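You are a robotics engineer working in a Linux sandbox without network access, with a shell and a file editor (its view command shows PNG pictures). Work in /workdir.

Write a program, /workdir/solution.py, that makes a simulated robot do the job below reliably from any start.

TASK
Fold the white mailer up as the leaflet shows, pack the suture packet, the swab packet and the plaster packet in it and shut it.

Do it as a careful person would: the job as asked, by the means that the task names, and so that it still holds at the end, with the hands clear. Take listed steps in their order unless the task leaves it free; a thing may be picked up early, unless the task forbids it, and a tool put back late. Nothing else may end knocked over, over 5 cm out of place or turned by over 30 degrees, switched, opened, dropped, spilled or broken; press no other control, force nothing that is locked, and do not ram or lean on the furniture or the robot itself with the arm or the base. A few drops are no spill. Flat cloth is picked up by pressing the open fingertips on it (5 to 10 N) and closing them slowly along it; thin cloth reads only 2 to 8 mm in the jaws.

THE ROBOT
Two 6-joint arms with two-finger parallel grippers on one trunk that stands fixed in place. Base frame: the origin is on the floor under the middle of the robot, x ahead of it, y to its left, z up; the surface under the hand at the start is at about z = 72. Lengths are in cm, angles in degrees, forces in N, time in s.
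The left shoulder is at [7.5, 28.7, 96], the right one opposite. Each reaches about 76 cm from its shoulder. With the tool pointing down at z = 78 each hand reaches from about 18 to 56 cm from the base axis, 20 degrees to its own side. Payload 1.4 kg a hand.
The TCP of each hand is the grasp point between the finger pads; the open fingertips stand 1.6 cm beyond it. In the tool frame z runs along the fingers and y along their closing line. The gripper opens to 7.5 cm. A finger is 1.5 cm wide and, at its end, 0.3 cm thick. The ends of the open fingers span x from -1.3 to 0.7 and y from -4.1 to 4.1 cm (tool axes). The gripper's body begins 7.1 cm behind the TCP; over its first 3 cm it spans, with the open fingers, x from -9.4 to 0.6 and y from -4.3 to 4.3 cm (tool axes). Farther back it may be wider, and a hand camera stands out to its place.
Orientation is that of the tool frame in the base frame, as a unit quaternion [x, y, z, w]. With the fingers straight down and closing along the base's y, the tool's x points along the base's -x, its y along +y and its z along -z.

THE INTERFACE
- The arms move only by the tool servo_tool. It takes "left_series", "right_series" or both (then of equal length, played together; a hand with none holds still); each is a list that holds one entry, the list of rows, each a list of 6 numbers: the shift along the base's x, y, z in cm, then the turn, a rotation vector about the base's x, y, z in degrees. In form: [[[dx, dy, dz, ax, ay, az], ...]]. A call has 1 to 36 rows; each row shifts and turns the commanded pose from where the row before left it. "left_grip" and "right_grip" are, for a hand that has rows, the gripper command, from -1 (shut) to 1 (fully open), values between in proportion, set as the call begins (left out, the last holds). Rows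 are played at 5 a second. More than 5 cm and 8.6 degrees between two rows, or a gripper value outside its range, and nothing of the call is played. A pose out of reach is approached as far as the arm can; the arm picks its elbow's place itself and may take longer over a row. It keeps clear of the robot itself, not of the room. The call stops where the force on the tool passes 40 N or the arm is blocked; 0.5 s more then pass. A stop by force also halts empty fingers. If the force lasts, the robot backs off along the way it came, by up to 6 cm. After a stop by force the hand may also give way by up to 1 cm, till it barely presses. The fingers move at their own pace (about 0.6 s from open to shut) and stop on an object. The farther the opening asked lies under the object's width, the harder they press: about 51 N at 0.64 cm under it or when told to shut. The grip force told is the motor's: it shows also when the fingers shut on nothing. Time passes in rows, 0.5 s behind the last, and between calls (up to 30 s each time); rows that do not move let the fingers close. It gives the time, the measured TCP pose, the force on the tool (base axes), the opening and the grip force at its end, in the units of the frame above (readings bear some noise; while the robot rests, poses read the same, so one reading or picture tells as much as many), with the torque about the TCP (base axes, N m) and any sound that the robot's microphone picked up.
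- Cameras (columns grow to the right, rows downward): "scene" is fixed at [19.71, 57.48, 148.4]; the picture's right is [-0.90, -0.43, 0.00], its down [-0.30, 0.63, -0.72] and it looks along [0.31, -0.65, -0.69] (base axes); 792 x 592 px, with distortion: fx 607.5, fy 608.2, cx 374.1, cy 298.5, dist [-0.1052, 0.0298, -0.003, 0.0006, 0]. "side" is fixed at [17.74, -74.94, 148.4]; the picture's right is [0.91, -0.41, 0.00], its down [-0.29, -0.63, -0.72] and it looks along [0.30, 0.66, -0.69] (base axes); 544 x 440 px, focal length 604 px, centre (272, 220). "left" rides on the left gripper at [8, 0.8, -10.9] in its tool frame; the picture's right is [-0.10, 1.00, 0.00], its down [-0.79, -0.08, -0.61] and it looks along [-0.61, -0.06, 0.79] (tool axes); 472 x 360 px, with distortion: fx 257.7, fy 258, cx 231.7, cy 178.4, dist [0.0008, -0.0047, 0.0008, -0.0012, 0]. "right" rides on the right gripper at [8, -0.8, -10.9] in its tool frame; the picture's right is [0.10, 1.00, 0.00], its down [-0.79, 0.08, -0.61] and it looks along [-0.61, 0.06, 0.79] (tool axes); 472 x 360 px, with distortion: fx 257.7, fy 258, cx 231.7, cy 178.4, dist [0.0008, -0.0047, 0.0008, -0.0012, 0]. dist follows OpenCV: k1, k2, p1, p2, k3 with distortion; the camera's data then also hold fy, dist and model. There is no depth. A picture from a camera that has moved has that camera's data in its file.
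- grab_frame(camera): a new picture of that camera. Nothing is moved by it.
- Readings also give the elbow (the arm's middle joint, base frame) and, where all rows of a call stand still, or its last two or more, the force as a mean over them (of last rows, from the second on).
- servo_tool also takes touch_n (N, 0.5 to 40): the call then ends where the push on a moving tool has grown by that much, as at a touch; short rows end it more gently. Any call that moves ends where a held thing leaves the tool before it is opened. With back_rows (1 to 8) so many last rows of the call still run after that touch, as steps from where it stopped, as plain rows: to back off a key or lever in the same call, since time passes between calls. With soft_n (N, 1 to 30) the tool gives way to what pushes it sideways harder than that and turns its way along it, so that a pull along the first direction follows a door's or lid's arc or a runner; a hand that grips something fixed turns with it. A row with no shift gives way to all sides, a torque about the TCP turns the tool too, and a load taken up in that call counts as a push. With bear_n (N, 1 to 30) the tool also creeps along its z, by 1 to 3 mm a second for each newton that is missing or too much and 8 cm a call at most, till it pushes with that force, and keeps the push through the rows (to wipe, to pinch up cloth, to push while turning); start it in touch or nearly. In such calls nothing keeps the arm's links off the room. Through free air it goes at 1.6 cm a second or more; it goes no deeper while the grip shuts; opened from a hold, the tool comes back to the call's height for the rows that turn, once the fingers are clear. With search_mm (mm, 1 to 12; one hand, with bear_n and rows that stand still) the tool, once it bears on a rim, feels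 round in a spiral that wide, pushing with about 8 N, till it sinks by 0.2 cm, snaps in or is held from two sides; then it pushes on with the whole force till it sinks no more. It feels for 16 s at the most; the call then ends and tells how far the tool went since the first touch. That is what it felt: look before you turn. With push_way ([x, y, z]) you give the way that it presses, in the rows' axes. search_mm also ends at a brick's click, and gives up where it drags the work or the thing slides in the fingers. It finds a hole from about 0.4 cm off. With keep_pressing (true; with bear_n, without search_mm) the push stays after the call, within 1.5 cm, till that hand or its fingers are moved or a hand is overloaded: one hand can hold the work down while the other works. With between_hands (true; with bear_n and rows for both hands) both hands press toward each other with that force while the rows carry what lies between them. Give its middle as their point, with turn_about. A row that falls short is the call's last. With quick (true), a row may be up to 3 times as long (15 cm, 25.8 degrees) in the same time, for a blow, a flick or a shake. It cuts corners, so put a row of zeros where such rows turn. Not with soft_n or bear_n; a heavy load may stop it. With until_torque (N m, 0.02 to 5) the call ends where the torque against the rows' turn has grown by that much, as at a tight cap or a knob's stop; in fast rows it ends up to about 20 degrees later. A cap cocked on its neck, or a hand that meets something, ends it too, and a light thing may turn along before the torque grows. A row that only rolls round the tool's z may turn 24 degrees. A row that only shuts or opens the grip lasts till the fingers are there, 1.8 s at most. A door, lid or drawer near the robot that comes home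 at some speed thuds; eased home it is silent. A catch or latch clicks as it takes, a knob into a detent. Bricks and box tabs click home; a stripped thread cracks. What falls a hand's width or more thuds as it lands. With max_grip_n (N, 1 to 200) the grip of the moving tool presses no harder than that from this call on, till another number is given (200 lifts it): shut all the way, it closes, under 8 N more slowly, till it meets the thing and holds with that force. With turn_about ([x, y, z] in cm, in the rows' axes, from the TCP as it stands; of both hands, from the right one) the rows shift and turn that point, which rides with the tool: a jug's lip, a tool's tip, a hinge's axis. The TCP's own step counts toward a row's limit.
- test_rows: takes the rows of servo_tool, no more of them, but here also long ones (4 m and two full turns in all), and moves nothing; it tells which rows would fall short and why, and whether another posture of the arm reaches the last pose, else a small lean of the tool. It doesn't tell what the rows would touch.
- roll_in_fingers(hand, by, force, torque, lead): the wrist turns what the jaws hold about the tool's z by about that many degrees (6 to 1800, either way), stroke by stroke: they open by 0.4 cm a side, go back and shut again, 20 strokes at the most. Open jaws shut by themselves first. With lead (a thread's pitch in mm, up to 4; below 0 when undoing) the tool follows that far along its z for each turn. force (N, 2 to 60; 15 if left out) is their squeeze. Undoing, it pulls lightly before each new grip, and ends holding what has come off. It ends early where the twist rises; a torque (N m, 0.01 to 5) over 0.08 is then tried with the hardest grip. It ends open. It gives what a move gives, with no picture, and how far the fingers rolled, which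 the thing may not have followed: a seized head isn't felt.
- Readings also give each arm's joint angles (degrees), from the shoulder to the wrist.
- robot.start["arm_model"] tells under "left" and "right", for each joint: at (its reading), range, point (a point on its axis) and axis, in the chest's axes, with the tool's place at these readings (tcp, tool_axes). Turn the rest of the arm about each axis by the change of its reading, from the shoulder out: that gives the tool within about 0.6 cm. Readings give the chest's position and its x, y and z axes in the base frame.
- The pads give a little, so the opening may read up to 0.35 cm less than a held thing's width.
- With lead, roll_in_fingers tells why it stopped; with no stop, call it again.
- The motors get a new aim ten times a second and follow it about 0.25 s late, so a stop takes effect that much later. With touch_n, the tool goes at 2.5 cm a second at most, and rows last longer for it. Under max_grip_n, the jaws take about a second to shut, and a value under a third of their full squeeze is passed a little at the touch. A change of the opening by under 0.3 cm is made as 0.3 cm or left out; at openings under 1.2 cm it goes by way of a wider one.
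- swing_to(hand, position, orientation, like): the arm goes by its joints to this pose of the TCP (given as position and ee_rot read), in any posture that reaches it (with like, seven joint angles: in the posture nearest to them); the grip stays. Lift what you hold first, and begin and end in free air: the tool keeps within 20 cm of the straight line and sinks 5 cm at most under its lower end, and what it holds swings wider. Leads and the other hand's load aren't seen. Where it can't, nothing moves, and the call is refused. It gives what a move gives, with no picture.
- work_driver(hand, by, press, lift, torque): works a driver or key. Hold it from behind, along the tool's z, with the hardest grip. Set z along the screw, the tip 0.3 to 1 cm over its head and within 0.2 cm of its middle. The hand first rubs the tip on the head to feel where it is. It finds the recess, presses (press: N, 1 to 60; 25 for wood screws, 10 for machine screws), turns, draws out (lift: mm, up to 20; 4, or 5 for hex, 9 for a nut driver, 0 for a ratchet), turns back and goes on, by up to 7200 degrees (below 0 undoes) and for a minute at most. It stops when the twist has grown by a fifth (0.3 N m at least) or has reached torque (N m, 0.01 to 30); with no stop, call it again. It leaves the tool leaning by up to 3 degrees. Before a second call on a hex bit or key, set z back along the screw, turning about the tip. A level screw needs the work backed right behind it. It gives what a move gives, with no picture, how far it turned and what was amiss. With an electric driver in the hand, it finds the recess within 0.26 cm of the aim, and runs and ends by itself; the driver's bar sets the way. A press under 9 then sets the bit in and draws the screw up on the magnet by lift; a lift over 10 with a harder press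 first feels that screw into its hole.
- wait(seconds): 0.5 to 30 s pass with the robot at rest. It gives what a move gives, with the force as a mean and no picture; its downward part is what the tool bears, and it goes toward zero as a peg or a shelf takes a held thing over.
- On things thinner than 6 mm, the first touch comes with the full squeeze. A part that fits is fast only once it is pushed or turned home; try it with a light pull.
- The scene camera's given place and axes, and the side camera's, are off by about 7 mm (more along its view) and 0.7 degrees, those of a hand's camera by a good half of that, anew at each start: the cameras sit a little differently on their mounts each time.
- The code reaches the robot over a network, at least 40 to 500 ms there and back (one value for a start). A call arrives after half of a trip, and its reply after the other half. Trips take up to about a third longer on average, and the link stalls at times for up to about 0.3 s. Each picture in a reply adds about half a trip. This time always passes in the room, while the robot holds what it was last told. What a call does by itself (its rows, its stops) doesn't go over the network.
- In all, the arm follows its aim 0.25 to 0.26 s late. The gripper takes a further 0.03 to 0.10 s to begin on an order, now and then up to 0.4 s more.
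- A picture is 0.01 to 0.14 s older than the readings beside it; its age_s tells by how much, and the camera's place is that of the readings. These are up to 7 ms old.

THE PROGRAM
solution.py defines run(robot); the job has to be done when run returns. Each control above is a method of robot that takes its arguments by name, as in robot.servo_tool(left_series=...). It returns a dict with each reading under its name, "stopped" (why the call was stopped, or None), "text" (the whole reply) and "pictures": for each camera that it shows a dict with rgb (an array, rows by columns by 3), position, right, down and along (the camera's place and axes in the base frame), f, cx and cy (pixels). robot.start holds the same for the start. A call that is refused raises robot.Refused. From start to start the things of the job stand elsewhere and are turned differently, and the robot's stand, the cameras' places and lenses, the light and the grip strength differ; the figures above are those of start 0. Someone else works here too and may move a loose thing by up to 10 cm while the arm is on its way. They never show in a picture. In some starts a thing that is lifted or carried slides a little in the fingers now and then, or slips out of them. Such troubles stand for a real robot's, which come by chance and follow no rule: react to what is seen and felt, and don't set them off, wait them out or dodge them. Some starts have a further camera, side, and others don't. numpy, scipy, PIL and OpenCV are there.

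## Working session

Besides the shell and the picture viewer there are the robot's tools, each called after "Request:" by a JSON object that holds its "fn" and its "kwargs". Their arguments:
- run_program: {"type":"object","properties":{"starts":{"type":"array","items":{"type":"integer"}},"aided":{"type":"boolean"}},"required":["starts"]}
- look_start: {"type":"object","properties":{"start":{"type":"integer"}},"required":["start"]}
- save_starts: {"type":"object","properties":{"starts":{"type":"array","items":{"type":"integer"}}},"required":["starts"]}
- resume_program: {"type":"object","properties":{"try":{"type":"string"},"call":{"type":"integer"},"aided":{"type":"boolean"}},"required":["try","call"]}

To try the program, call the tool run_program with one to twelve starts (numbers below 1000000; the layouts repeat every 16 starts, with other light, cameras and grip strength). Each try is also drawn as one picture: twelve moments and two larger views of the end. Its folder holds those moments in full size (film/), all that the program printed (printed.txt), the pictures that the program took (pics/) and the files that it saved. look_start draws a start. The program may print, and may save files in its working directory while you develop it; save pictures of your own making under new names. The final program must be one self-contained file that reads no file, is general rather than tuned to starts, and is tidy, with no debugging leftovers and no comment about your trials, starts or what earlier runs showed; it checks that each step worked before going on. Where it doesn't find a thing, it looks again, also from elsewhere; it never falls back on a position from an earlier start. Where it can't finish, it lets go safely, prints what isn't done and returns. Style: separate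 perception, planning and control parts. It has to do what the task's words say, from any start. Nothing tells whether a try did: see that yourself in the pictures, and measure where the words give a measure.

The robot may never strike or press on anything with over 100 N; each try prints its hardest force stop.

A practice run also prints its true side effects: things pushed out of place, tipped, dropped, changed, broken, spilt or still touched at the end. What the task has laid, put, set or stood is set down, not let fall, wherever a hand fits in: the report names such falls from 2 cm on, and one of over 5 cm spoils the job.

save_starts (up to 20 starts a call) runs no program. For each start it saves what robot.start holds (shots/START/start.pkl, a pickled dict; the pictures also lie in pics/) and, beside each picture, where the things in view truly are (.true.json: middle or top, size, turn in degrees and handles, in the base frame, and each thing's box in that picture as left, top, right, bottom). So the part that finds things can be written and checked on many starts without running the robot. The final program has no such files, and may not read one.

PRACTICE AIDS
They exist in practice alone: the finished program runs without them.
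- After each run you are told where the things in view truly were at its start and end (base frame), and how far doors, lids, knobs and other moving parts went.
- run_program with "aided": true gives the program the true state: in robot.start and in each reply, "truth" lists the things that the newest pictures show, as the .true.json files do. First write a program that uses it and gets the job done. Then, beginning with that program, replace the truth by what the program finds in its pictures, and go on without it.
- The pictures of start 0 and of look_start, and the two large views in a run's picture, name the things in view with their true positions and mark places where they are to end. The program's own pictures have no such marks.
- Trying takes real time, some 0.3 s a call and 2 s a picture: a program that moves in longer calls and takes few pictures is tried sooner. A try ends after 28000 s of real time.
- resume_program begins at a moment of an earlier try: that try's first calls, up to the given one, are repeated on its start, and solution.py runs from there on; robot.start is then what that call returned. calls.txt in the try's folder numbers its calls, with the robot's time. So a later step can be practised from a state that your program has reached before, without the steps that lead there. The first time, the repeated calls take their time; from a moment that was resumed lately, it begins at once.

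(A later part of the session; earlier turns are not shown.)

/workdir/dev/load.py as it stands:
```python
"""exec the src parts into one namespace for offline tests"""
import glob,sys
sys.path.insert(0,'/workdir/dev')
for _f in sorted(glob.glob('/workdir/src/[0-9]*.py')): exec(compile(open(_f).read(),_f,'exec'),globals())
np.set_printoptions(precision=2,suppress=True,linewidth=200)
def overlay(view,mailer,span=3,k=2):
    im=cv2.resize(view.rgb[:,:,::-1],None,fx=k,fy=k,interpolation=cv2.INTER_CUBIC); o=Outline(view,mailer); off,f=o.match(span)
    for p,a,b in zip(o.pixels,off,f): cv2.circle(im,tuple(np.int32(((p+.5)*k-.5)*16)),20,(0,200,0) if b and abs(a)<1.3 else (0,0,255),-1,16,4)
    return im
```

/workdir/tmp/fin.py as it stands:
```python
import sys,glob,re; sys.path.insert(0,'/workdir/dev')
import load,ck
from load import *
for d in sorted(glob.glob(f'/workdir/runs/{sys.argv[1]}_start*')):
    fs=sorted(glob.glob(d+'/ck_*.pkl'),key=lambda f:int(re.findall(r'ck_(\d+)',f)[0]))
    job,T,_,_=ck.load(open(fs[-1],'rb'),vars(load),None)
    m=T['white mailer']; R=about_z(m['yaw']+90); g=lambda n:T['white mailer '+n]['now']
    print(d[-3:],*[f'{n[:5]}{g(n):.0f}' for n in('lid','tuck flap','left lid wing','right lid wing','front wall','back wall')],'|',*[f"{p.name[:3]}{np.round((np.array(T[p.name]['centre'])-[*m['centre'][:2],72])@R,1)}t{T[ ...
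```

```bash
cd /workdir; python3 tmp/fin.py 069; grep -n "MARK\|TROUBLE\|WRONG\|LOST\|stopped" runs/069_start143/log.txt | cut -c1-170 | tail -50; cat dev/lg.sh
```

```text
140 lid91 tuck 88 left 94 right94 front89 back 91 | sut[1.9 0.2 1.1]t0 swa[1.3 0.4 2.7]t0 pla[1.3 0.2 4.3]t0 seen 179
141 lid91 tuck 88 left 93 right93 front89 back 91 | sut[2.2 0.3 1.1]t0 swa[1.7 0.7 2.7]t0 pla[ 1.2 -0.6  4.3]t0 seen 179
142 lid91 tuck 88 left 93 right93 front89 back 91 | sut[2.1 0.7 1.1]t0 swa[1.8 0.9 2.7]t0 pla[1.3 0.5 4.3]t0 seen 179
143 lid-2 tuck 0 left -1 right-0 front88 back 90 | sut[-14.1  38.9   0.8]t0 swa[13.3 36.   0.8]t0 pla[-13.8 -32.7   0.8]t0 seen 89
144 lid91 tuck 88 left 93 right93 front89 back 91 | sut[2.1 0.  1.1]t0 swa[ 1.7 -0.1  2.7]t0 pla[ 1.6 -0.3  4.3]t0 seen 179
145 lid91 tuck 88 left 92 right92 front89 back 91 | sut[2.1 0.8 1.1]t0 swa[2.  0.5 2.7]t0 pla[ 0.9 -0.7  4.3]t0 seen 179
146 lid91 tuck 88 left 92 right92 front89 back 91 | sut[2.4 0.  1.1]t0 swa[1.7 0.  2.7]t0 pla[ 1.3 -0.7  4.3]t0 seen 179
147 lid91 tuck 88 left 93 right93 front89 back 91 | sut[2.2 0.3 1.1]t0 swa[1.6 0.  2.7]t0 pla[ 1.7 -0.2  4.3]t0 seen 178
148 lid-0 tuck -0 left 0 right0 front0 back -0 | sut[  8.1 -39.2   0.8]t0 swa[ -7.9 -28.3   0.8]t0 pla[16.1 30.6  0.8]t0 seen -0
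149 lid91 tuck 88 left 93 right93 front89 back 91 | sut[ 2.  -0.3  1.1]t0 swa[1.7 0.  2.7]t0 pla[ 1.3 -1.2  4.3]t0 seen 179
150 lid91 tuck 88 left 93 right93 front89 back 91 | sut[2.2 0.2 1.1]t0 swa[1.8 0.4 2.7]t0 pla[ 0.7 -0.1  4.3]t0 seen 180
151 lid91 tuck 88 left 92 right92 front89 back 91 | sut[2.3 0.3 1.1]t0 swa[1.5 0.5 2.7]t0 pla[ 1.1 -0.8  4.3]t0 seen 179
1:0 MARK finding the blank
60:54 MARK creasing an inner wall
61:54 MARK laying the mailer straight
62:54 MARK moving the plaster packet aside
78:68 MARK laying the mailer straight
90:78 MARK laying the mailer straight
102:88 MARK laying the mailer straight
118:102 MARK laying the mailer straight
127:111 t236 follow<pinch_fold box 36.4 4.9 -1 | front=88 | l [-5.8  6.2  0.6] F[ 0  1 -5] op3.6 stopped:stopped in row 4 (left hand): the held thing left the tool; the c
144:126 MARK laying the mailer straight
168:147 MARK creasing an inner wall
181:158 MARK raising the front wall
195:170 MARK raising the back wall
226:197 MARK folding the ears in
227:197 MARK laying the mailer straight
263:228 MARK folding the ears in
288:249 MARK locking a side wall
289:249 MARK raising a side wall
336:294 t740 follow<stroke_side_wall box 42.3 -0.2 0 | Rtop=70 Rin=104 | r [-0.7  8.9  2. ] F[ 0  0 -1] op1.4 g5 stopped:stopped in row 2 (right hand): the held thing lef
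356:312 MARK locking a side wall
357:312 MARK raising a side wall
383:337 t842 follow<press_ridge box 42.2 -0.2 -1 | Lout=87 Ltop=12 Lin=124 | l [-1.   9.3  4.1] F[-1  0 -4] op2.8 g13 stopped:stopped in row 5 (left hand): the held thing
390:344 t855 follow<stroke_side_wall box 42.2 -0.2 -1 | Ltop=38 Lin=129 | l [-1.4  8.5  1.7] F[-1  0 -1] op1.9 g6 stopped:stopped in row 2 (left hand): the held thing lef
393:347 t858 follow<stroke_side_wall box 42.2 -0.2 -1 | Ltop=47 Lin=124 | l [-1.4  8.8  1.7] F[-1  1 -1] op1.6 stopped:stopped in row 2 (left hand): the held thing left t
466:418 MARK locking a side wall
558:508 MARK locking a side wall
636:584 MARK locking a side wall
720:666 MARK locking a side wall
812:756 MARK locking a side wall
900:842 MARK end
#!/bin/bash
# lg.sh run first last [filter-out regex]
sed -n "/^$2 /,/^$3 /p" /workdir/runs/$1/log.txt | grep -v "_spy\|look<\|stand_by${4:+\|$4}" | sed -E 's/ stops so far.*//; s/box ([0-9.]+) ([-0-9.]+) /\1,\2,/; s/follow<//; s/_side_wall//g; s/ \|  \|/ |/; s/ t[0-9]+ / /; s/stopped:stopped in row/STOP/; s/ \((right|left) hand\): the//; s/\[ +/[/g; s/  +/ /g' | cut -c1-${W:-125}
```

```bash
cd /workdir; cat src/35_table.py; grep -n "def packet_spot" -A45 src/40_plan.py; grep -n "def needed_room" -A40 src/40_plan.py; grep -n "def work_place" -A25 src/40_plan.py
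```

```text
# ======================================================================================
# Perception: what lies on the table
# ======================================================================================

CELL = 0.5
MAP_X, MAP_Y = np.meshgrid(np.arange(0, 90, CELL), np.arange(-64, 64, CELL), indexing="ij")


def from_above(view, image):
    """An image of this view laid out on the table's map, and the cells that it shows."""
    pixels = view.project(np.dstack([MAP_X, MAP_Y, np.full_like(MAP_X, TABLE_Z)])).astype(np.float32)
    smooth = cv2.GaussianBlur(image, (0, 0), 1.2)
    laid_out = cv2.remap(smooth, pixels, None, cv2.INTER_LINEAR, borderMode=cv2.BORDER_REPLICATE)
    return laid_out, view.shows(pixels) & (sampled(view.hidden, pixels, 0) == 0)


def cells_under(shapes, margin=0.0):
    """The cells of the map within a margin of these convex shapes."""
    cells = np.zeros(MAP_X.shape, np.uint8)
    for corners in shapes:
        hull = cv2.convexHull(np.int32(np.rint((corners[:, 1::-1] - [MAP_Y[0, 0], MAP_X[0, 0]]) / CELL)))
        cv2.fillConvexPoly(cells, hull, 1)
    return cv2.distanceTransform(1 - cells, cv2.DIST_L2, 3) * CELL <= margin


def find_blank(view):
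    """The best fit of the flat blank anywhere on the table."""
    shade, seen = from_above(view, np.log(view.grey + 20))
    slope = np.array(np.gradient(cv2.GaussianBlur(shade, (0, 0), 1))) * seen
    slope = np.float32(slope / (np.linalg.norm(slope, axis=0) + 0.02))
    beyond = EDGE_POINT + 0.6 * EDGE_OUTWARD + [0, 0, TABLE_Z]
    outer = np.isinf(panel_hits(Mailer(0, 0, 0).panel_frames(), np.array([0, 0, 1e3]), beyond).min(0))
    guesses = []
    for yaw in range(-180, 180, 3):
        cells = np.int32(np.rint(EDGE_POINT[outer] @ about_z(yaw).T / CELL)) + 60
        pattern = np.zeros((121, 121, 3), np.float32)
        np.add.at(pattern, (cells[:, 0], cells[:, 1]), -EDGE_OUTWARD[outer] @ about_z(yaw).T)
        score = sum(cv2.filter2D(slope[axis], -1, pattern[..., axis], borderType=cv2.BORDER_CONSTANT)
                    for axis in (0, 1))
        guesses.append((score.max(), MAP_X.flat[score.argmax()], MAP_Y.flat[score.argmax()], yaw))
    return fit_edges([view], Mailer(*max(guesses)[1:]), (8, 5, 3, 3), place=(2, 4))


def bare_table(views, blank):
    """The cells that some view shows as plain grey table."""
    around = cells_under(blank.corners(), 9) & ~cells_under(blank.corners(), 3) & (MAP_X > 34)
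    bare = np.zeros(MAP_X.shape, bool)
    for view in views:
        colour, seen = from_above(view, np.log(view.rgb.astype(np.float32) + 20))
        plain = seen & (np.hypot(*np.gradient(colour, axis=(0, 1))).max(2) < 0.035)
        if np.count_nonzero(plain & around) > 200:
            tone = colour - np.median(colour[plain & around], 0)
            plain &= (np.ptp(tone, axis=2) < 0.12) & (np.abs(tone.mean(2)) < 0.35)
            bare |= cv2.morphologyEx(np.uint8(plain), cv2.MORPH_OPEN, np.ones((7, 7))) > 0
    return bare


def table_edge(view, blank):
    """How far ahead the table begins, if the view shows a long straight edge across the robot's front."""
    colour, seen = from_above(view, np.log(view.rgb.astype(np.float32) + 20))
    along_x, along_y = (np.abs(slope).max(2) for slope in np.gradient(colour, axis=(0, 1)))
    counted = seen & ~cells_under(blank.corners(), 2) & (np.abs(MAP_Y) < 45)
    marks = np.float32(counted & (along_x > 0.02) & (along_x > 2 * along_y))
    edge = 0.0
    for slant in np.arange(-0.05, 0.051, 0.01):
        cells = np.dstack([(MAP_Y - MAP_Y[0, 0]), MAP_X + slant * MAP_Y]) / CELL
        found, looked = (sampled(np.float32(image), cells).sum(1) for image in (marks, counted))
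        edge = max([edge, *MAP_X[(found > 0.6 * looked) & (found * CELL > 18) & (MAP_X[:, 0] < 40), 0]])
    return edge


def packet_colour(view, packet):
    hue, saturation, value = np.moveaxis(cv2.cvtColor(np.float32(view.rgb / 255), cv2.COLOR_RGB2HSV), 2, 0)
    least = np.interp(value, (0.85, 0.97), (0.33, 0.14))     # strong light washes colours out
    return np.uint8((np.abs(wrapped(hue - packet.hue)) < 20) & (saturation > least) & (saturation * value > 0.09))


def shows_inside(view, mailer, packet):
    """Whether a view from above shows the packet's colour within the box's walls."""
    pixels = np.argwhere(cv2.morphologyEx(packet_colour(view, packet), cv2.MORPH_OPEN, np.ones((3, 3))))[:, ::-1]
    if len(pixels) == 0:
        return False
    spots = (view.onto_level(pixels, TABLE_Z + packet.level + PACKET_HEIGHT) - mailer.origin) @ about_z(mailer.yaw)
    return np.count_nonzero((np.abs(spots[:, :2]) < [HALF_DEPTH, HALF_WIDTH]).all(1)) > 200


def match_packet(view, packet, middle, cell=0.2):
    """The best place for the packet near a point, and its misfit: 0 for a white label in a coloured border on grey."""
    ticks = np.arange(-55, 56) * cell
    spots = np.dstack([*np.meshgrid(ticks, ticks), np.zeros((len(ticks),) * 2)]) + middle
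    pixels = view.project(spots).astype(np.float32)
    seen = view.shows(pixels) & (sampled(view.hidden, pixels, 0) == 0)
    tone = np.log(cv2.remap(view.rgb, pixels, None, cv2.INTER_LINEAR) + 20.0)
    tone -= np.median(tone[seen], 0) if seen.any() else 0
    coloured = np.clip(tone @ unit(cosd(packet.hue - np.array([0, 120, 240]))) / 0.1 - 0.5, 0, 1)
    marks = np.float32(np.where(seen, np.maximum(coloured, np.clip(tone.mean(2) / 0.2 - 0.5, 0, 0.8)), 0.4))

    def cells(corners):
        flat = view.onto_level(view.project(corners), middle[2]) - middle
        shape = np.zeros(marks.shape, np.uint8)
        return cv2.fillConvexPoly(shape, cv2.convexHull(np.int32(16 * (flat[:, :2] - ticks[0]) / cell)), 1, shift=4)

    def best_shift(yaw):
        placed = replace(packet, x=middle[0], y=middle[1], yaw=yaw)
        inside = cells(placed.corners(-0.1))
        around = cv2.dilate(inside, np.ones((11, 11))) - inside
        scores = cv2.filter2D(marks, -1, np.float32(inside / inside.sum() - around / around.sum()))[30:-30, 30:-30]
        _, score, _, (column, row) = cv2.minMaxLoc(scores)
        return replace(placed, x=middle[0] + ticks[30 + column], y=middle[1] + ticks[30 + row]), 0.9 - score

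    found, _ = min(map(best_shift, range(-90, 90, 6)), key=lambda match: match[1])
    found, misfit = min(map(best_shift, found.yaw + np.arange(-4, 5)), key=lambda match: match[1])
    whole, label = (cells(found.corners(margin)[4:]) > 0 for margin in (0, -1.7))
    colourless, unseen = max(1 - coloured[whole].mean() / 0.15, 0), 1 - seen[whole].mean()
    return found, misfit + coloured[label].mean() + colourless + unseen / 2


def find_packet(view, packet):
    """The packet where the view shows it best (None if it isn't seen), and its misfit."""
    joined = cv2.morphologyEx(packet_colour(view, packet), cv2.MORPH_CLOSE, np.ones((5, 5)))
    matches = [(None, 0.72)]
    for contour in cv2.findContours(joined, cv2.RETR_EXTERNAL, cv2.CHAIN_APPROX_SIMPLE)[0]:
        hull = cv2.convexHull(contour)[:, 0]
        if cv2.contourArea(hull) > 80 and view.rays(hull)[:, 2].max() < -0.2:
            top = TABLE_Z + packet.level + PACKET_HEIGHT
            (x, y), size, _ = cv2.minAreaRect(np.float32(view.onto_level(hull, top)[:, :2]))
            if 15 < x < 80 and abs(y) < 62 and 3.5 < max(size) < packet.length + 5:
                matches.append(match_packet(view, packet, np.array([x, y, top])))
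    return min(matches, key=lambda match: match[1])
299:def packet_spot(arm, side, packet, pitch, needed, others, bare):
300-    """The best free spot for a packet that leaves one for the others that are in the way on its side."""
301-    waiting = [other for other in others if side * other.y > 0 and lies_in(other, needed)]
302-    for room, later in ((needed, waiting), (needed, []), (core(needed), [])):
303-        for spot in free_spots(arm, side, packet, pitch, room, others, bare):
304-            if all(any(free_spots(arm, side, other, 13, room, [spot], bare)) for other in later):
305-                return spot
306-    raise Trouble(f"there is no free spot for the {packet.name}")
307-
308-
309-EDGES_DOWN = posture(270, -50)      # the fingers' slanting edges lie level
310-EDGE = np.array([-2.4, 0, -0.3])    # a point of these edges
311-EAR_SPAN = 6.1                      # the opening of fingers that lie on both ears of a side
312-
313-
314-def on_front_ear(at, wall, ear):
315-    """Waypoint of the front finger on the front ear, at these folds, with the other finger a little higher.
316-
317-    It lies near the wall, since it would slip down the ear's slanting end.
318-    """
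319-    name = part(at.side, "front ear")
320-    point = at.behind(name, (-11.38, 10.85), -CARD / 2, {FRONT: wall, name: ear})
321-    return at(point, rotation([0, -8, 0]) @ EDGES_DOWN, SLOW, at=EDGE + [0, EAR_SPAN / 2, 0])
322-
323-
324-def on_both_ears(at, wall, opening):
325-    return at(at.local(on_front_ear(at, wall, 84).point) + [opening / 2, 0, 0], EDGES_DOWN, SLOW, at=EDGE)
326-
327-
328-def there_and_back(way):
329-    return way, [replace(goal, pace=max(goal.pace, 1.2)) for goal in way[-2::-1]]
330-
331-
332-# The ways of shut fingers that get behind a flap and push it so far over that it springs back to square.
333-
334-def front_wall_way(at):
335-    upright, turn = posture(90, 25), posture(90, 25, 20)
336-    u = -HALF_DEPTH - HEIGHT * cosd(at.mailer.folds[FRONT]) - 1.7
337-    over = at.sweep(FRONT, [(90, -10.3, 0, 0.3, turn), (120, -10.3, 0, 0.3, turn), (152, -10.6, 0, 0.1, upright)])
338-    return there_and_back([at((u, 14, 13), upright), at((u, 0, 10), upright, FAST), at((u, 0, 2.5), upright),
339-                           at((min(u + 3, -7.5), 0, 3), turn), *over, replace(over[-1], push=12 * DOWN)])
340-
341-
342-def back_wall_upright_way(at, now):
343-    """This one only pushes the back wall upright, by the tuck flap that stands out from it."""
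344-    low, high = posture(180, 25, -50), posture(180, 10, -45)
144:def needed_room(mailer, goal):
145-    """The cells that the mailer passes on its way to the work place, and those that the work there takes."""
146-    x, y = max(goal[0], LEAST_X), goal[1]
147-    work = [np.array([(x + u, y + side * v) for u, v in half for side in SIDES])
148-            for half in (((-19, 29), (3, 29), (8, 21)), ((0, 21), (16, 21), (26, 19)))]
149-    fingers = np.c_[rectangle(-15, -11, -9, 9), np.zeros(4)] @ about_z(mailer.yaw).T + mailer.origin
150-    passed = [panel for passing in route(mailer, goal) for panel in passing.corners()]
151-    return cells_under([*work, fingers, *passed], 1.5)
152-
153-
154-@dataclass
155-class Pinch:
156-    """How a hand rolls a flap up, with one finger on the card inside its crease and one behind its edge."""
157-    side: int
158-    crease: tuple           # a point (u, v) of it
159-    camera: float
160-    inner: int              # which finger stands on the card
161-    length: float           # of the flap
162-    tilt: float = 48
163-    pitch: tuple = (0, 0)   # at first and at last
164-    most_inset: float = 2.0
165-    bite: float = 19
166-    dip: float = 4          # of the outer finger, so that it gets behind the edge of a flap that lies flat
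167-
168-    @property
169-    def inward(self):
170-        return self.inner * about_z(self.camera)[:, 1]
171-
172-    def root(self, fold):
173-        """Where the inner finger stands."""
174-        inset = np.clip(OPEN - 0.45 - self.length * cosd(fold) - CARD * sind(fold), 0, self.most_inset)
175-        return np.array([*self.crease, CARD]) + inset * self.inward
176-
177-    def waypoint(self, mailer, root, share, opening=OPEN, force=0, pace=STEADY, dip=0):
178-        turn = posture(self.camera, np.interp(share, (0, 1), self.pitch), self.inner * (share * self.tilt - dip))
179-        return Place(mailer, self.side)(root, turn, pace, force * DOWN, fingertip(turn, self.inner, opening))
180-
181-
182-def front_wall_pinch(arms, mailer):
183-    """The pinch on the front wall that is in easiest reach where the mailer lies, or None."""
184-    def strain(pinch):
125:def work_place(bare, blank, edge):
126-    """The pose (x, y, yaw) for the work: on the table, and as clear of the things beside it as the reach allows."""
127-    beside = (MAP_X > max(edge + 2, LEAST_X - 9)) & (MAP_X < LEAST_X + 5) & ~bare & ~cells_under(blank.corners(), 4)
128-    taken = MAP_Y[0, beside.sum(0) >= 6]
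129-    y = sum(-side * np.clip(35 - (side * taken[side * taken > 24]).min(initial=35), 0, 2) for side in SIDES)
130-    return np.array([np.clip(edge + HALF_DEPTH + 1, 36, 43), y, 0])
131-
132-
133-def route(mailer, goal):
134-    """The mailer's poses as it is slid to a goal (x, y, yaw): its middle goes straight, and a big turn comes last."""
135-    turn = wrapped(goal[2] - mailer.yaw)
136-    first, last = (np.r_[pose[:2], 0] + about_z(pose[2]) @ MIDDLE for pose in (mailer.pose, goal))
137-    early = np.clip(turn, -25, 25)
138-    keys = [(first + share * (last - first), share * early) for share in steps(0, 1, 0.1)]
139-    keys += [(last, turned) for turned in steps(early, turn, 8)[1:]]
140-    return [mailer.moved_to(*(middle - about_z(mailer.yaw + turned) @ MIDDLE)[:2], wrapped(mailer.yaw + turned))
141-            for middle, turned in keys]
142-
143-
144-def needed_room(mailer, goal):
145-    """The cells that the mailer passes on its way to the work place, and those that the work there takes."""
146-    x, y = max(goal[0], LEAST_X), goal[1]
147-    work = [np.array([(x + u, y + side * v) for u, v in half for side in SIDES])
148-            for half in (((-19, 29), (3, 29), (8, 21)), ((0, 21), (16, 21), (26, 19)))]
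149-    fingers = np.c_[rectangle(-15, -11, -9, 9), np.zeros(4)] @ about_z(mailer.yaw).T + mailer.origin
150-    passed = [panel for passing in route(mailer, goal) for panel in passing.corners()]
```

View /workdir/runs/069_start148/film.png

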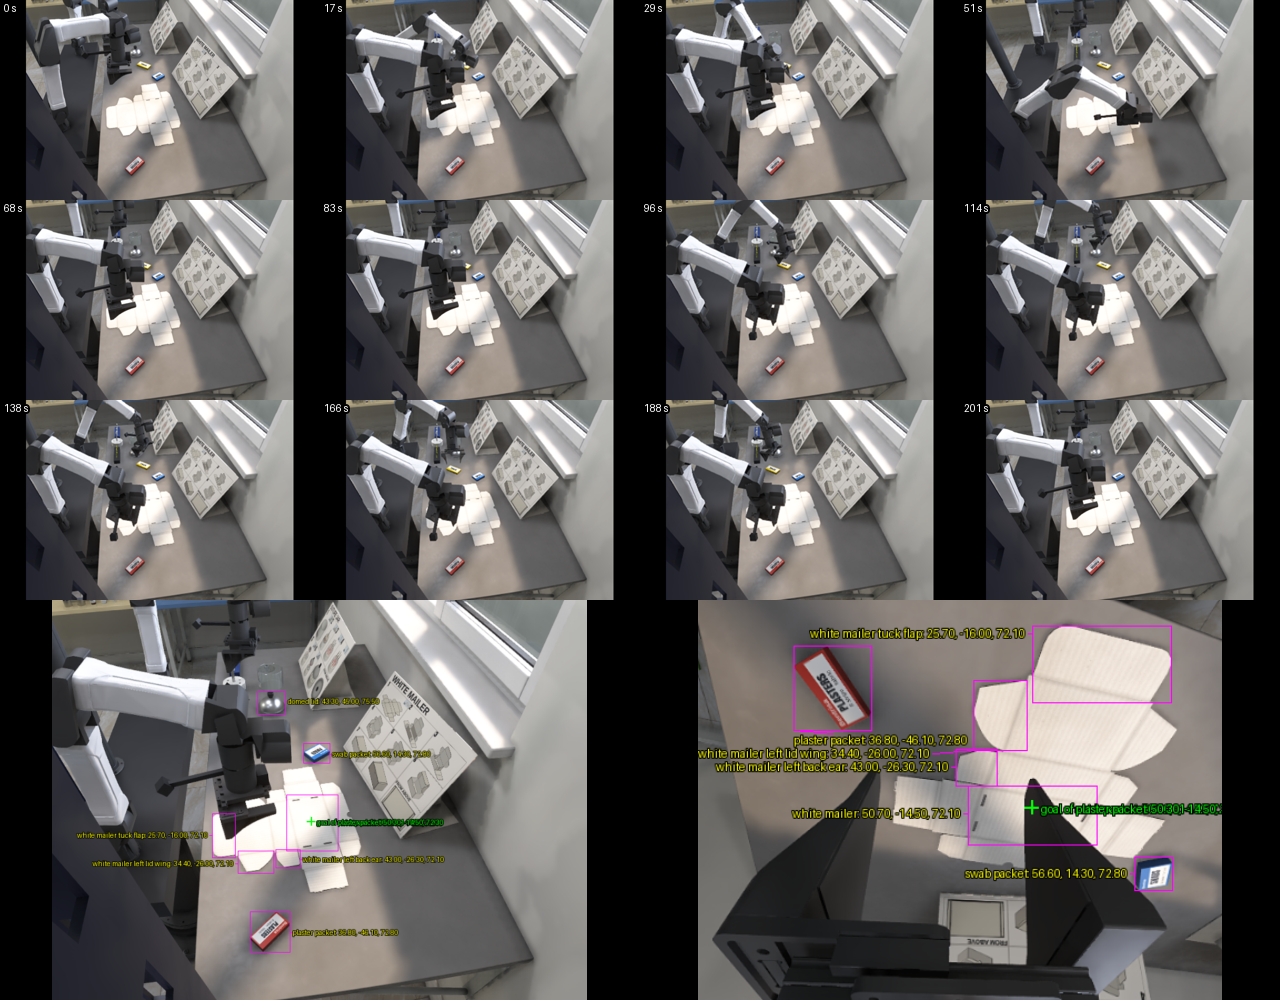

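```bash
cd /workdir; sed -n 262,298p src/40_plan.py; grep -n "def core" -A6 src/*.py; grep -n "def lies_in" -A6 src/*.py; cat dev/hooks.py | head -120; ls runs/069_start148 tmp | head -150 | tr '\n' ' '
```

```text
    turn = about_z(wrapped(moved.yaw - packet.yaw, 180))
    point = [moved.x, moved.y, 0] + turn @ (goal.point - [packet.x, packet.y, 0])
    return replace(goal, point=point, turn=turn @ goal.turn)


def laid_down(side, packet, pitch):
    """The waypoint of a hand that sets down a packet which lies lengthwise ahead."""
    return Place(Mailer(packet.x, packet.y, 90 * side), side)((0, 0.5, 1.3), posture(90, pitch), at=PADS)


def lies_in(packet, cells):
    return (cells_under([packet.corners()]) & cells).any()


def free_spots(arm, side, packet, pitch, needed, others, bare):
    """The packet laid lengthwise ahead on spots that are free and in a hand's reach, the near and roomy ones first."""
    def share(cells, margin):
        window = [2 * int((size / 2 + margin) / CELL) + 1 for size in (packet.width, packet.length)]
        return cv2.blur(np.float32(cells), window)

    taken = needed | cells_under([other.corners() for other in others], 1.2)
    cost = (np.hypot(MAP_X - packet.x, MAP_Y - packet.y) + 6 * np.maximum(np.abs(MAP_Y) - 35, 0) + 0.5 * MAP_X
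            + 200 * (1 - share(bare, 3)) + 200 * share(taken, 1.5))
    reach = np.hypot(MAP_X - arm.points[0, 0], MAP_Y - arm.points[0, 1])
    cost[(share(taken | ~bare, 0.7) > 0) | (np.abs(reach - 42) > 16) | (np.abs(side * MAP_Y - 21) > 21)] = np.inf
    while np.isfinite(cost.min()):
        spot = replace(packet, x=MAP_X.flat[cost.argmin()], y=MAP_Y.flat[cost.argmin()], yaw=0.0)
        if arm.reaches(laid_down(side, spot, pitch), raised(laid_down(side, spot, pitch), 4), slack=3):
            yield spot
        cost[np.hypot(MAP_X - spot.x, MAP_Y - spot.y) < 0.9] = np.inf


def core(cells):
    """What is left of the needed room where the table has no more to spare."""
    return cv2.distanceTransform(np.uint8(cells), cv2.DIST_L2, 3) * CELL > 3


src/40_plan.py:294:def core(cells):
src/40_plan.py-295-    """What is left of the needed room where the table has no more to spare."""
src/40_plan.py-296-    return cv2.distanceTransform(np.uint8(cells), cv2.DIST_L2, 3) * CELL > 3
src/40_plan.py-297-
src/40_plan.py-298-
src/40_plan.py-299-def packet_spot(arm, side, packet, pitch, needed, others, bare):
src/40_plan.py-300-    """The best free spot for a packet that leaves one for the others that are in the way on its side."""
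src/40_plan.py:272:def lies_in(packet, cells):
src/40_plan.py-273-    return (cells_under([packet.corners()]) & cells).any()
src/40_plan.py-274-
src/40_plan.py-275-
src/40_plan.py-276-def free_spots(arm, side, packet, pitch, needed, others, bare):
src/40_plan.py-277-    """The packet laid lengthwise ahead on spots that are free and in a hand's reach, the near and roomy ones first."""
src/40_plan.py-278-    def share(cells, margin):

# ---------------------------------------------------------------- development hooks
import sys,os,inspect,copy; sys.path.insert(0,'/workdir/dev')
import ck
np.set_printoptions(precision=1,suppress=True,linewidth=200)
def short(n): return n.replace('white mailer ','').replace('right ','R').replace('left ','L').replace(' wall','').replace('wall ','').replace('front ear','fe').replace('back ear','be').replace('lid wing','wing').replace(' flap','').replace('outer','out').replace('inner','in')
_rtj=Hand.command_for
def _spy_rtj(self,q,at=TIP,push=np.zeros(3)): self.at=at; return _rtj(self,q,at,push)
Hand.command_for=_spy_rtj
_look=Crew.look
def _spy_look(self,camera):
    v=_look(self,camera); s=self.robot
    if isinstance(s,Spy):
        w=copy.copy(v); w.rgb=cv2.imencode('.png',np.ascontiguousarray(v.rgb))[1]; w.grey=w.blocked=None; w.hidden=np.packbits(v.hidden>0)
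        ck.dump((s.n,camera,w,s.true_mailer() if s.truth else None,s.job.mailer,{k:t for k,t in s.truth.items() if 'packet' in k},dict(s.job.stirred),inspect.stack(0)[2 if '<' in inspect.stack(0)[1].function else 1].function,s.ages()),s.views,globals())
    return v
Crew.look=_spy_look
class Spy:
    def __init__(s,robot):
        s.robot=robot; s.Refused=robot.Refused; s.start=robot.start; s.n=0; s.log=open('log.txt','w'); s.views=open('views.pkl','wb'); s.truth={}; s.shown={}; s.job=None
        s.skip_to=None; s.stop_at='#'; s.resumed=robot.start.get('t',1)>0; s.note(s.start)
        if s.resumed:
            run,n,s.skip_to,s.stop_at=open('/workdir/dev/resume.txt').read().split(); s.n=int(n)
            s.old,s.truth,s.start,s.extra=ck.load(open(f'/workdir/runs/{run}/ck_{n}.pkl','rb'),globals(),s)
    def mark(s,label='',extra=None):
        ck.dump((s.job,s.truth,dict(s.start,pictures={}),extra),open(f'ck_{s.n}.pkl','wb'),globals(),s); s.say(s.n,'MARK',label)
    def note(s,r):
        for t in r.get('truth') or []: s.truth[t['name']]=dict(t,n=s.n)
    def ages(s): return {n:s.n-s.truth.get('white mailer '+n,{'n':-999})['n'] for n in CREASES}
    def true_mailer(s):
        m=s.truth['white mailer']; f=dict(s.job.mailer.folds) if s.job.mailer else dict.fromkeys(CREASES,0.)
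        f.update({n:s.truth['white mailer '+n]['now'] for n in CREASES if 'white mailer '+n in s.truth})
        M=Mailer(*m['centre'][:2],wrapped(m['yaw']+90),f)
        if getattr(s.job,'frame',None) is not None: a,b=s.job.frame; M=M.moved_to(*(b.origin+about_z(b.yaw-a.yaw)@(M.origin-a.origin))[:2],wrapped(M.yaw+b.yaw-a.yaw))
        return M
    def say(s,*a): print(*a,file=s.log,flush=True)
    def __getattr__(s,name):
        def call(**a):
            s.n+=1; r=getattr(s.robot,name)(**a); s.note(r); who=[f.function for f in inspect.stack(0)[1:7] if f.function not in('send','play','take','<listcomp>','run','_spy_look')][:2]; txt=''
            if 'white mailer' in s.truth:
                m=s.true_mailer(); ch={n:v for n,v in m.folds.items() if abs(v-s.shown.get(n,0))>2}; s.shown.update(ch); tilt=s.truth['white mailer']['tilt']
                txt=f"box {m.x:.1f} {m.y:.1f} {m.yaw:.0f}{' T%d'%tilt if tilt>1 else ''} | "+' '.join(f'{short(n)}={v:.0f}' for n,v in ch.items())
            else: m=s.job.mailer
            for side,h in s.job.crew.hands.items():
                if h.name+'_series' in a and m is not None:
                    h.read(r); P=Place(m,side)
                    at=getattr(h,'at',TIP); at=at if abs(at[1])<.01 else np.array([at[0],np.sign(at[1])*h.opening/2,at[2]])
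                    txt+=f" | {h.name[0]} {P.local(h.point(at))} F{np.round(P.axes.T@-np.array(r[h.name+'_wrist_force'])).astype(int)} op{h.opening:.1f}"+(f" g{h.squeeze:.0f}" if h.squeeze>1 and h.opening>.05 else '')
            s.say(f"{s.n} t{r.get('t',0):.0f} {'<'.join(who)}",txt,*[f'{k}:{v}' for k,v in r.items() if not k.startswith(('left_','right_','chest','left joints','right joints','stopped in')) and k not in('text','t','truth','pictures','taken') and v]); return r
        return call
def dev_job(robot):
    spy=Spy(robot); job=spy.job=Job(spy)
    if spy.resumed:
        crew=job.crew; job.__dict__.update(spy.old.__dict__); crew.__dict__.update(job.crew.__dict__); job.crew=crew
    return spy,job

_achieve=Job.achieve
def _spy_achieve(self,what,done,step,*a,tries=4):
    spy=self.crew.robot
    if spy.skip_to and spy.skip_to not in what: return
    spy.skip_to=None
    if spy.stop_at in what: raise GiveUp('dev stop')
    def logged(*a):
        if 'straight' not in what or True: spy.mark(what)
        try: step(*a)
        except Trouble as e: spy.say(spy.n,'TROUBLE',e); raise
    _achieve(self,what,done,logged,*a,tries=tries)
Job.achieve=_spy_achieve
_bear=Job.get_bearings
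def _spy_bear(self):
    _bear(self); spy=self.crew.robot
    if spy.truth:
        t=spy.true_mailer(); self.frame=t,self.mailer
        spy.say(spy.n,'BEARINGS off',self.mailer.pose-t.pose,'station',self.station,list(self.crew.fixed_poses),*[f"{k[:3]} {np.hypot(p.x-spy.truth[k]['centre'][0],p.y-spy.truth[k]['centre'][1]):.1f}" for k,p in self.packets.items() if k in spy.truth])
    for h in self.crew.hands.values(): spy.say('cal',h.arm.errors)
Job.get_bearings=_spy_bear
def run(robot):
    spy,job=dev_job(robot)
    try: job.do(); print('DONE')
    except GiveUp as e: print('GAVE UP',e)
    spy.mark('end')
    with suppress(Trouble): job.crew.swing(*map(parked,SIDES),openings=dict.fromkeys(SIDES,OPEN))
    job.crew.look('scene')
runs/069_start148: calls.txt ck_0.pkl ck_102.pkl ck_122.pkl ck_54.pkl ck_72.pkl ck_90.pkl film film.png log.txt pics printed.txt solution.py views.pkl  tmp: 60_job_clamp.py 60_job_ctx7.py a.txt a0.txt a1.txt b.txt before_wrap.py c1.py caldata.pkl calposes.pkl draws.py e_a.py e_b.py e_c.py e_d.py e_e.py e_f.py e_g.py e_h.py e_i.py e_j.py e_k.py e_l.py e_m.py ea.py ed1.py ed2.py ed20.py ed21.py ed22.py ed23.py ed24.py ed25.py ed30.py ends.py eo.py eo2.py eo3.py eq.py f1.py fin.py g1.py g1_new.txt g1_old.txt g2.py g3.py guard_in.pkl h1.py h2.py h3.py hk.py jumps.py k1.py leaf.png log.txt ls.py m.png m0.png m1.png m2.png m3.png mkck.py ms.py ms2.py new.txt o1 o1.txt o2 o2.txt old.txt p1.py p2.py p3.py p4.py p5.py p6.py p7.py pa.pkl pb.pkl pf.py pk.py pk2.py pk3.py q1.py q1a.txt q1b.txt q2.py q3.py q4.py q5.py q6.py q7.py r1.py r2.py r3.py r4.py r5.py rp.py s1.py s2.py s3.py s4.py s5.py s6.py solution_061.py src_ctx10 src_ctx11 src_ctx12 src_ctx15 src_ctx17 src_ctx18 src_ctx19 src_ctx20 src_ctx21 src_ctx22 src_ctx23 src_ctx4 src_ctx5 src_ctx6 src_ctx7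 src_ctx8 src_ctx9 src_prewrap t1.py t10.py t11.py t12.py t2.py t3.py t4.py t5.py t6.py t9.out 
```

```bash
cd /workdir; W=150 dev/lg.sh 069_start148 30 124 | head -90
```

```text
30 swing<look_from 50.7,-14.5,-176 | r [4.5 -5.2 9.8] F[4 1 1] op7.5
32 swing<look_from 50.7,-14.5,-176 | r [10.6 -10.8 9.9] F[-3 -1 0] op7.5
34 swing<look_from 50.7,-14.5,-176 | r [22. -17. 24.1] F[0 1 3] op7.5
38 swing<look_from 50.7,-14.5,-176 | l [7.2 -54. 22. ] F[-5 -1 2] op7.5
40 swing<look_from 50.7,-14.5,-176 | l [19.1 -38. 24.1] F[4 -1 -1] op7.5
42 swing<look_from 50.7,-14.5,-176 | l [17. -48.7 24. ] F[3 -1 -2] op7.5
44 swing<look_from 50.7,-14.5,-176 | r [12.3 -23.7 21.7] F[-5 -2 1] op7.5
46 swing<look_from 50.7,-14.5,-176 | r [22.1 -6. 24.2] F[4 1 -1] op7.5
48 swing<look_from 50.7,-14.5,-176 | r [21.9 -17.2 24. ] F[4 1 -2] op7.5
54 SEEN 2v 0.5s 0.99/557 [49.6 -14.7 -176.1] 
54 BEARINGS off [-1.1 -0.2 -0.1] station [36. -2. 0.] ['scene', 'side'] sut 1.6 swa 1.4 pla 1.1
cal [-0.5 0.4 0.3 2.6 -2.9 3.6 -0. 0.2 0.1 -0.3 -0. -0.1 -0.1 0.4 -0.5 -0.1 -0.9 0.5]
cal [0.2 0.3 0.3 2.6 0.7 -0.6 0.3 -0.1 0.5 -0.4 0.1 0. 0.1 -0.4 -0.1 0.1 -0.6 0.2]
54 MARK creasing an inner wall
54 MARK laying the mailer straight
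54 MARK moving the suture packet aside
55 swing<look_from 49.6,-14.7,-176 | l [1.7 -44.6 9.1] F[0 0 -1] op7.5
57 approach 49.6,-14.7,-176 | l [0.6 -43.3 4.2] F[-1 0 -1] op7.5
58 take_packet 49.6,-14.7,-176 | l [0.2 -42.9 1.2] F[-4 1 -1] op7.5
59 grip<take_packet 49.6,-14.7,-176 | l [-0.1 -42.8 1.3] F[-3 1 -2] op4.7 g10
60 take_packet 49.6,-14.7,-176 | l [0.5 -42.9 4.8] F[0 1 3] op4.7 g10
61 swing<carrying 49.6,-14.7,-176 | l [0.4 -42.8 9.4] F[-1 2 2] op4.7 g10
62 approach 49.6,-14.7,-176 | l [0.4 -42.8 5.1] F[1 1 -2] op4.7 g10
63 set_down 49.6,-14.7,-176 | l [0.2 -42.8 1.2] F[0 0 -3] op4.7 g10
64 grip<set_down 49.6,-14.7,-176 | l [0.1 -42.8 1.3] F[0 0 -2] op7.5
65 set_down 49.6,-14.7,-176 | l [2. -44.4 9.5] F[0 -2 1] op7.5
65 TROUBLE there is no free spot for the suture packet
66 back_off 49.6,-14.7,-176 | l [2.1 -44.6 8.7] F[1 0 0] op7.5
67 back_off 49.6,-14.7,-176 | l [2.7 -45.3 12.5] F[-1 -1 2] op7.5
68 back_off 49.6,-14.7,-176 | l [2.6 -45.3 14. ] F[0 -2 2] op7.5
72 SEEN 2v 0.5s 0.99/558 d -0.03 -0.04 0.0 
72 MARK moving the suture packet aside
73 swing<look_from 49.6,-14.7,-176 | l [1.6 -44.6 9.2] F[0 0 -1] op7.5
75 approach 49.6,-14.7,-176 | l [1.1 -43.3 4.2] F[0 1 -2] op7.5
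76 take_packet 49.6,-14.7,-176 | l [0.2 -42.8 1.3] F[-5 1 -1] op7.5
77 grip<take_packet 49.6,-14.7,-176 | l [-0.2 -42.7 1.4] F[-2 1 -3] op4.7 g10
78 take_packet 49.6,-14.7,-176 | l [0.4 -42.8 4.9] F[-1 1 3] op4.7 g10
79 swing<carrying 49.6,-14.7,-176 | l [0.2 -42.8 9.5] F[0 0 2] op4.7 g10
80 approach 49.6,-14.7,-176 | l [0.4 -42.9 5.2] F[0 0 -1] op4.7 g10
81 set_down 49.6,-14.7,-176 | l [0.3 -42.9 1.3] F[0 0 -2] op4.7 g10
82 grip<set_down 49.6,-14.7,-176 | l [0.1 -42.8 1.3] F[0 0 -2] op7.5
83 set_down 49.6,-14.7,-176 | l [1.7 -44.3 9.7] F[2 0 1] op7.5
83 TROUBLE there is no free spot for the suture packet
84 back_off 49.6,-14.7,-176 | l [1.8 -44.3 8.8] F[-1 0 0] op7.5
85 back_off 49.6,-14.7,-176 | l [2.4 -44.9 12.7] F[-1 -1 2] op7.5
86 back_off 49.6,-14.7,-176 | l [2.3 -44.8 13.9] F[0 -1 2] op7.5
90 SEEN 2v 0.5s 0.99/561 d -0.02 -0.04 0.0 
90 MARK moving the suture packet aside
91 swing<look_from 49.6,-14.7,-176 | l [1.6 -44.5 9.2] F[0 0 -1] op7.5
93 approach 49.6,-14.7,-176 | l [1.2 -43.4 4. ] F[0 1 -1] op7.5
94 take_packet 49.6,-14.7,-176 | l [0.5 -43.3 1.3] F[-4 1 -1] op7.5
95 grip<take_packet 49.6,-14.7,-176 | l [0.3 -43.2 1.3] F[-3 1 -1] op0.0
95 TROUBLE the suture packet is not in the fingers
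96 back_off 49.6,-14.7,-176 | l [0.2 -43.1 0.5] F[0 1 0] op2.5
97 back_off 49.6,-14.7,-176 | l [1.1 -43.6 4.2] F[3 -2 1] op2.5
98 back_off 49.6,-14.7,-176 | l [0.9 -43.7 13.9] F[0 -1 2] op2.5
102 SEEN 2v 0.5s 0.99/557 d -0.08 -0.03 -0.0 
102 MARK moving the suture packet aside
103 swing<look_from 49.6,-14.7,-176 | l [1.7 -44.8 9.2] F[0 0 -1] op7.5
105 swing<look_from 49.6,-14.7,-176 | l [9.4 -40.4 9.2] F[3 0 1] op7.5
107 approach 49.6,-14.7,-176 | l [8.9 -39.8 4. ] F[1 1 -1] op7.5
108 take_packet 49.6,-14.7,-176 | l [8.1 -39.2 1.4] F[-3 1 -2] op7.5
109 grip<take_packet 49.6,-14.7,-176 | l [7.9 -39.1 1.4] F[-4 1 -1] op4.7 g12
110 take_packet 49.6,-14.7,-176 | l [8.2 -39.3 5.2] F[0 1 2] op4.7 g12
111 swing<carrying 49.6,-14.7,-176 | l [8. -39.2 9.7] F[0 0 3] op4.7 g12
112 approach 49.6,-14.7,-176 | l [8.4 -39.3 5.3] F[1 1 -1] op4.7 g12
113 set_down 49.6,-14.7,-176 | l [8.5 -39.3 1.4] F[0 0 -7] op4.7 g12
114 grip<set_down 49.6,-14.7,-176 | l [8.2 -39.3 1.1] F[1 0 -1] op7.5
115 set_down 49.6,-14.7,-176 | l [9.6 -40.6 10. ] F[-1 -1 2] op7.5
115 TROUBLE there is no free spot for the suture packet
116 back_off 49.6,-14.7,-176 | l [9.7 -40.6 9.1] F[0 -1 0] op7.5
117 back_off 49.6,-14.7,-176 | l [10.2 -41.1 13. ] F[1 -1 1] op7.5
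118 back_off 49.6,-14.7,-176 | l [10.3 -41.1 13.9] F[-1 -1 2] op7.5
122 SEEN 2v 0.5s 0.99/561 d 0.02 -0.02 -0.0 
122 MARK end
123 swing<<module> 49.6,-14.7,-176 | l [16.4 -48.7 24.1] F[3 0 -1] op7.5 | r [20.9 -17. 24. ] F[0 0 3] op7.5
```

```bash
cd /workdir; cat dev/ck.py; grep -l "bare_table" tmp/*.py | head; cat tmp/ls.py | head -30; for f in $(grep -l "bare_table" tmp/[a-z][0-9].py | head -3); do echo "== $f"; cat $f; done; grep -n "def table_looks" -A12 src/40_plan.py; grep -n "def parked" -A8 src/40_plan.py
```

```text
"""checkpoints: pickles whose classes are looked up by name in a given namespace"""
import pickle,types
def dump(obj,f,ns,spy=None):
    class P(pickle.Pickler):
        def persistent_id(s,o):
            if spy is not None and o is spy: return 'spy'
            if isinstance(o,(type,types.FunctionType)) and ns.get(o.__name__) is o and o.__module__==ns.get('__name__'): return o.__name__
    P(f,4).dump(obj); f.flush()
def load(f,ns,spy=None):
    class U(pickle.Unpickler):
        def persistent_load(s,n): return spy if n=='spy' else ns[n]
    return U(f).load()
def load_all(path,ns):
    out=[]
    with open(path,'rb') as f:
        while True:
            try: out.append(load(f,ns))
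            except EOFError: return out
tmp/before_wrap.py
tmp/e_k.py
tmp/f1.py
tmp/q6.py
tmp/q7.py
tmp/r3.py
tmp/solution_061.py
import re,glob,sys
for run in sorted(sum([glob.glob(f'/workdir/runs/{a}_*') for a in sys.argv[1:]],[])):
    out=[]; cur=None; f=0; box=''
    for l in open(run+'/log.txt'):
        if 'MARK' in l:
            if cur and 'laying' in cur[0]: out.append(cur[1]+f'>{f}')
            if 'locking' in l or 'folding the ears' in l: break
            cur=[l,box+' ']
        elif cur:
            m=re.search(r'box ([\d.]+) (-?[\d.]+) (-?\d+)',l)
            if m: box=f'({float(m[1]):.0f},{float(m[2]):.0f},{m[3]})'
            m=re.search(r'front=(-?\d+)',l)
            if m and 'SEEN' not in l: f=int(m[1])
            if 'TROUBLE' in l: cur[1]+='!'
    print(run[-11:],'L%d'%(int(run.split('start')[1])%16),' '.join(out))
== tmp/f1.py
from top import *
import time
ims=[]
for n in map(int,sys.argv[1:]) if sys.argv[1:] else range(16):
    st=start(n); T=truth(n); m=T['white mailer']; M=Mailer(*m['centre'][:2],wrapped(m['yaw']+90)); L=[]; vs=[]; fits=[]
    for cam in('scene','side'):
        if cam not in st['pictures']: continue
        v=View(st['pictures'][cam]); t=time.time(); f=find_blank(v); t=time.time()-t; b=f.mailer; vs.append(v); fits.append(f)
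        L.append(f"{cam[:2]} {b.x-M.x:+.1f} {b.y-M.y:+.1f} {wrapped(b.yaw-M.yaw):+.1f} s{f.support.sum():.0f}/{f.expected.sum():.0f} e{table_edge(v,b):.1f}")
        for p in PACKETS:
            q,e=find_packet(v,p); tr=T.get(p.name)
            L.append('-' if q is None else f"({np.hypot(q.x-tr['centre'][0],q.y-tr['centre'][1]):.1f} {wrapped(q.yaw-tr['yaw'],180):.0f} {e:.2f})")
    print(n,*L)
    b=max(fits,key=lambda f:f.support.sum()).mailer; bare=bare_table(vs,b); im=from_above(vs[0],vs[0].rgb)[0][...,::-1].copy(); im[bare]=im[bare]*[.7,1,.7]
    ims.append(cv2.resize(im[:19:-1,::-1],None,fx=1.5,fy=1.5))
print('t',t)
cv2.imwrite('/workdir/tmp/m.png',np.vstack([np.hstack(ims[i:i+4]) for i in range(0,len(ims),4)]))
== tmp/q6.py
from tk import *
import ck,load
ims=[]
for s in sys.argv[1:]:
    run=f'050_start{s}'; V=views(run); n=int([l for l in open(f'/workdir/runs/{run}/log.txt') if 'BEARINGS' in l][0].split()[0])
    g=[v for v in V if v[0]<n-2 and v[7] in('look_from','look_over_table')]; M=g[-1][4]; k=sum(v[1] not in SIDES for v in g[-3:] ); g=g[-(6+k):]
    bare=bare_table([v[2] for v in g],M); im=np.zeros(MAP_X.shape+(3,),np.uint8)
    for v in g[::-1]:
        a,seen=from_above(v[2],v[2].rgb); im[seen]=a[seen][:,::-1]
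    im2=im.copy(); im2[bare]=(im2[bare]*.6+np.array([0,100,0])).astype(np.uint8)
    ims+=[(s,im[30:150][::-1,::-1].copy()),(s,im2[30:150][::-1,::-1].copy())]
tile(ims,2,768,360)
== tmp/q7.py
from tk import *
import ck,load
ST=pickle.load(open('/workdir/shots/10/start.pkl','rb')); arms={s:Arm(ST,s) for s in SIDES}; ims=[]
for run in sys.argv[1:]:
    V=views(run); L=[l for l in open(f'/workdir/runs/{run}/log.txt') if 'BEARINGS' in l][0]; n=int(L.split()[0])
    g=[v for v in V if v[0]<n-2 and v[7]=='look_from'][-6:]; M=g[-1][4]; W=[v[2] for v in g]
    bare=bare_table(W,M); edge=max(table_edge(v,M) for v in W); bare&=MAP_X>edge+1; station=np.array([np.clip(edge+HALF_DEPTH+1,36,43),0,0])
    P={p.name:min((find_packet(v,p) for v in W),key=lambda m:m[1])[0] for p in PACKETS}; needed=needed_room(M,station); txt=[]
    bare|=cells_under([p.corners() for p in P.values() if p],3)
    im=np.zeros(MAP_X.shape+(3,),np.uint8)
    for v in W[::-1]:
        a,seen=from_above(v,v.rgb); im[seen]=a[seen][:,::-1]
    im[bare]=(im[bare]*.7+np.array([0,60,0])).astype(np.uint8); im[needed]=(im[needed]*.7+np.array([70,0,0])).astype(np.uint8)
    for name,p in P.items():
        if p is None: txt.append(name+' NOT SEEN'); continue
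        if (cells_under([p.corners()])&needed).any():
            side=LEFT if p.y>0 else RIGHT; gr=packet_grasp(arms[side],side,p)
            if gr is None: txt.append(f'{name[:3]} far {p.x:.0f} {p.y:.0f} {p.yaw:.0f}'); gr=(None,13)
            try:
                P[name]=q=packet_spot(arms[side],side,p,gr[1],needed,[o for o in P.values() if o and o.name!=name],bare)
                im[cells_under([q.corners()])]=(0,0,255); txt.append(f'{name[:3]} p{gr[1]} -> {q.x} {q.y} regrasp {packet_grasp(arms[side],side,q) is not None}')
            except Trouble as e: txt.append(str(e))
    print(run,edge,*txt,sep=' | '); ims.append((run,im[36:140][::-1,::-1].copy()))
tile(ims,3,512,208)
103:def table_looks(side):
104-    """Poses from which a hand's camera sees its half of the table."""
105-    at = Place(Mailer(0, 0, 0), side)
106-    return [at((40, 39, 22), posture(185)), at((29, 22, 24), posture(200, -8)), parked(side)]
107-
108-
109-def facing_robot(mailer, most=0):
110-    """The mailer as if it were turned about its middle to within so many degrees of straight."""
111-    yaw = np.clip(wrapped(mailer.yaw), -most, most)
112-    return mailer.moved_to(*(mailer.origin + (about_z(mailer.yaw) - about_z(yaw)) @ MIDDLE)[:2], yaw)
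113-
114-
115-def calibration_looks(blank, side):
83:def parked(side):
84-    return Place(Mailer(0, 0, 0), side)((30, 33, 24), posture(170), FAST)
85-
86-
87-def out_of_the_way(side):
88-    """Leaves the whole work place to the other arm."""
89-    return Place(Mailer(0, 0, 0), side)((29, 42, 24), posture(170), FAST)
90-
91-
```

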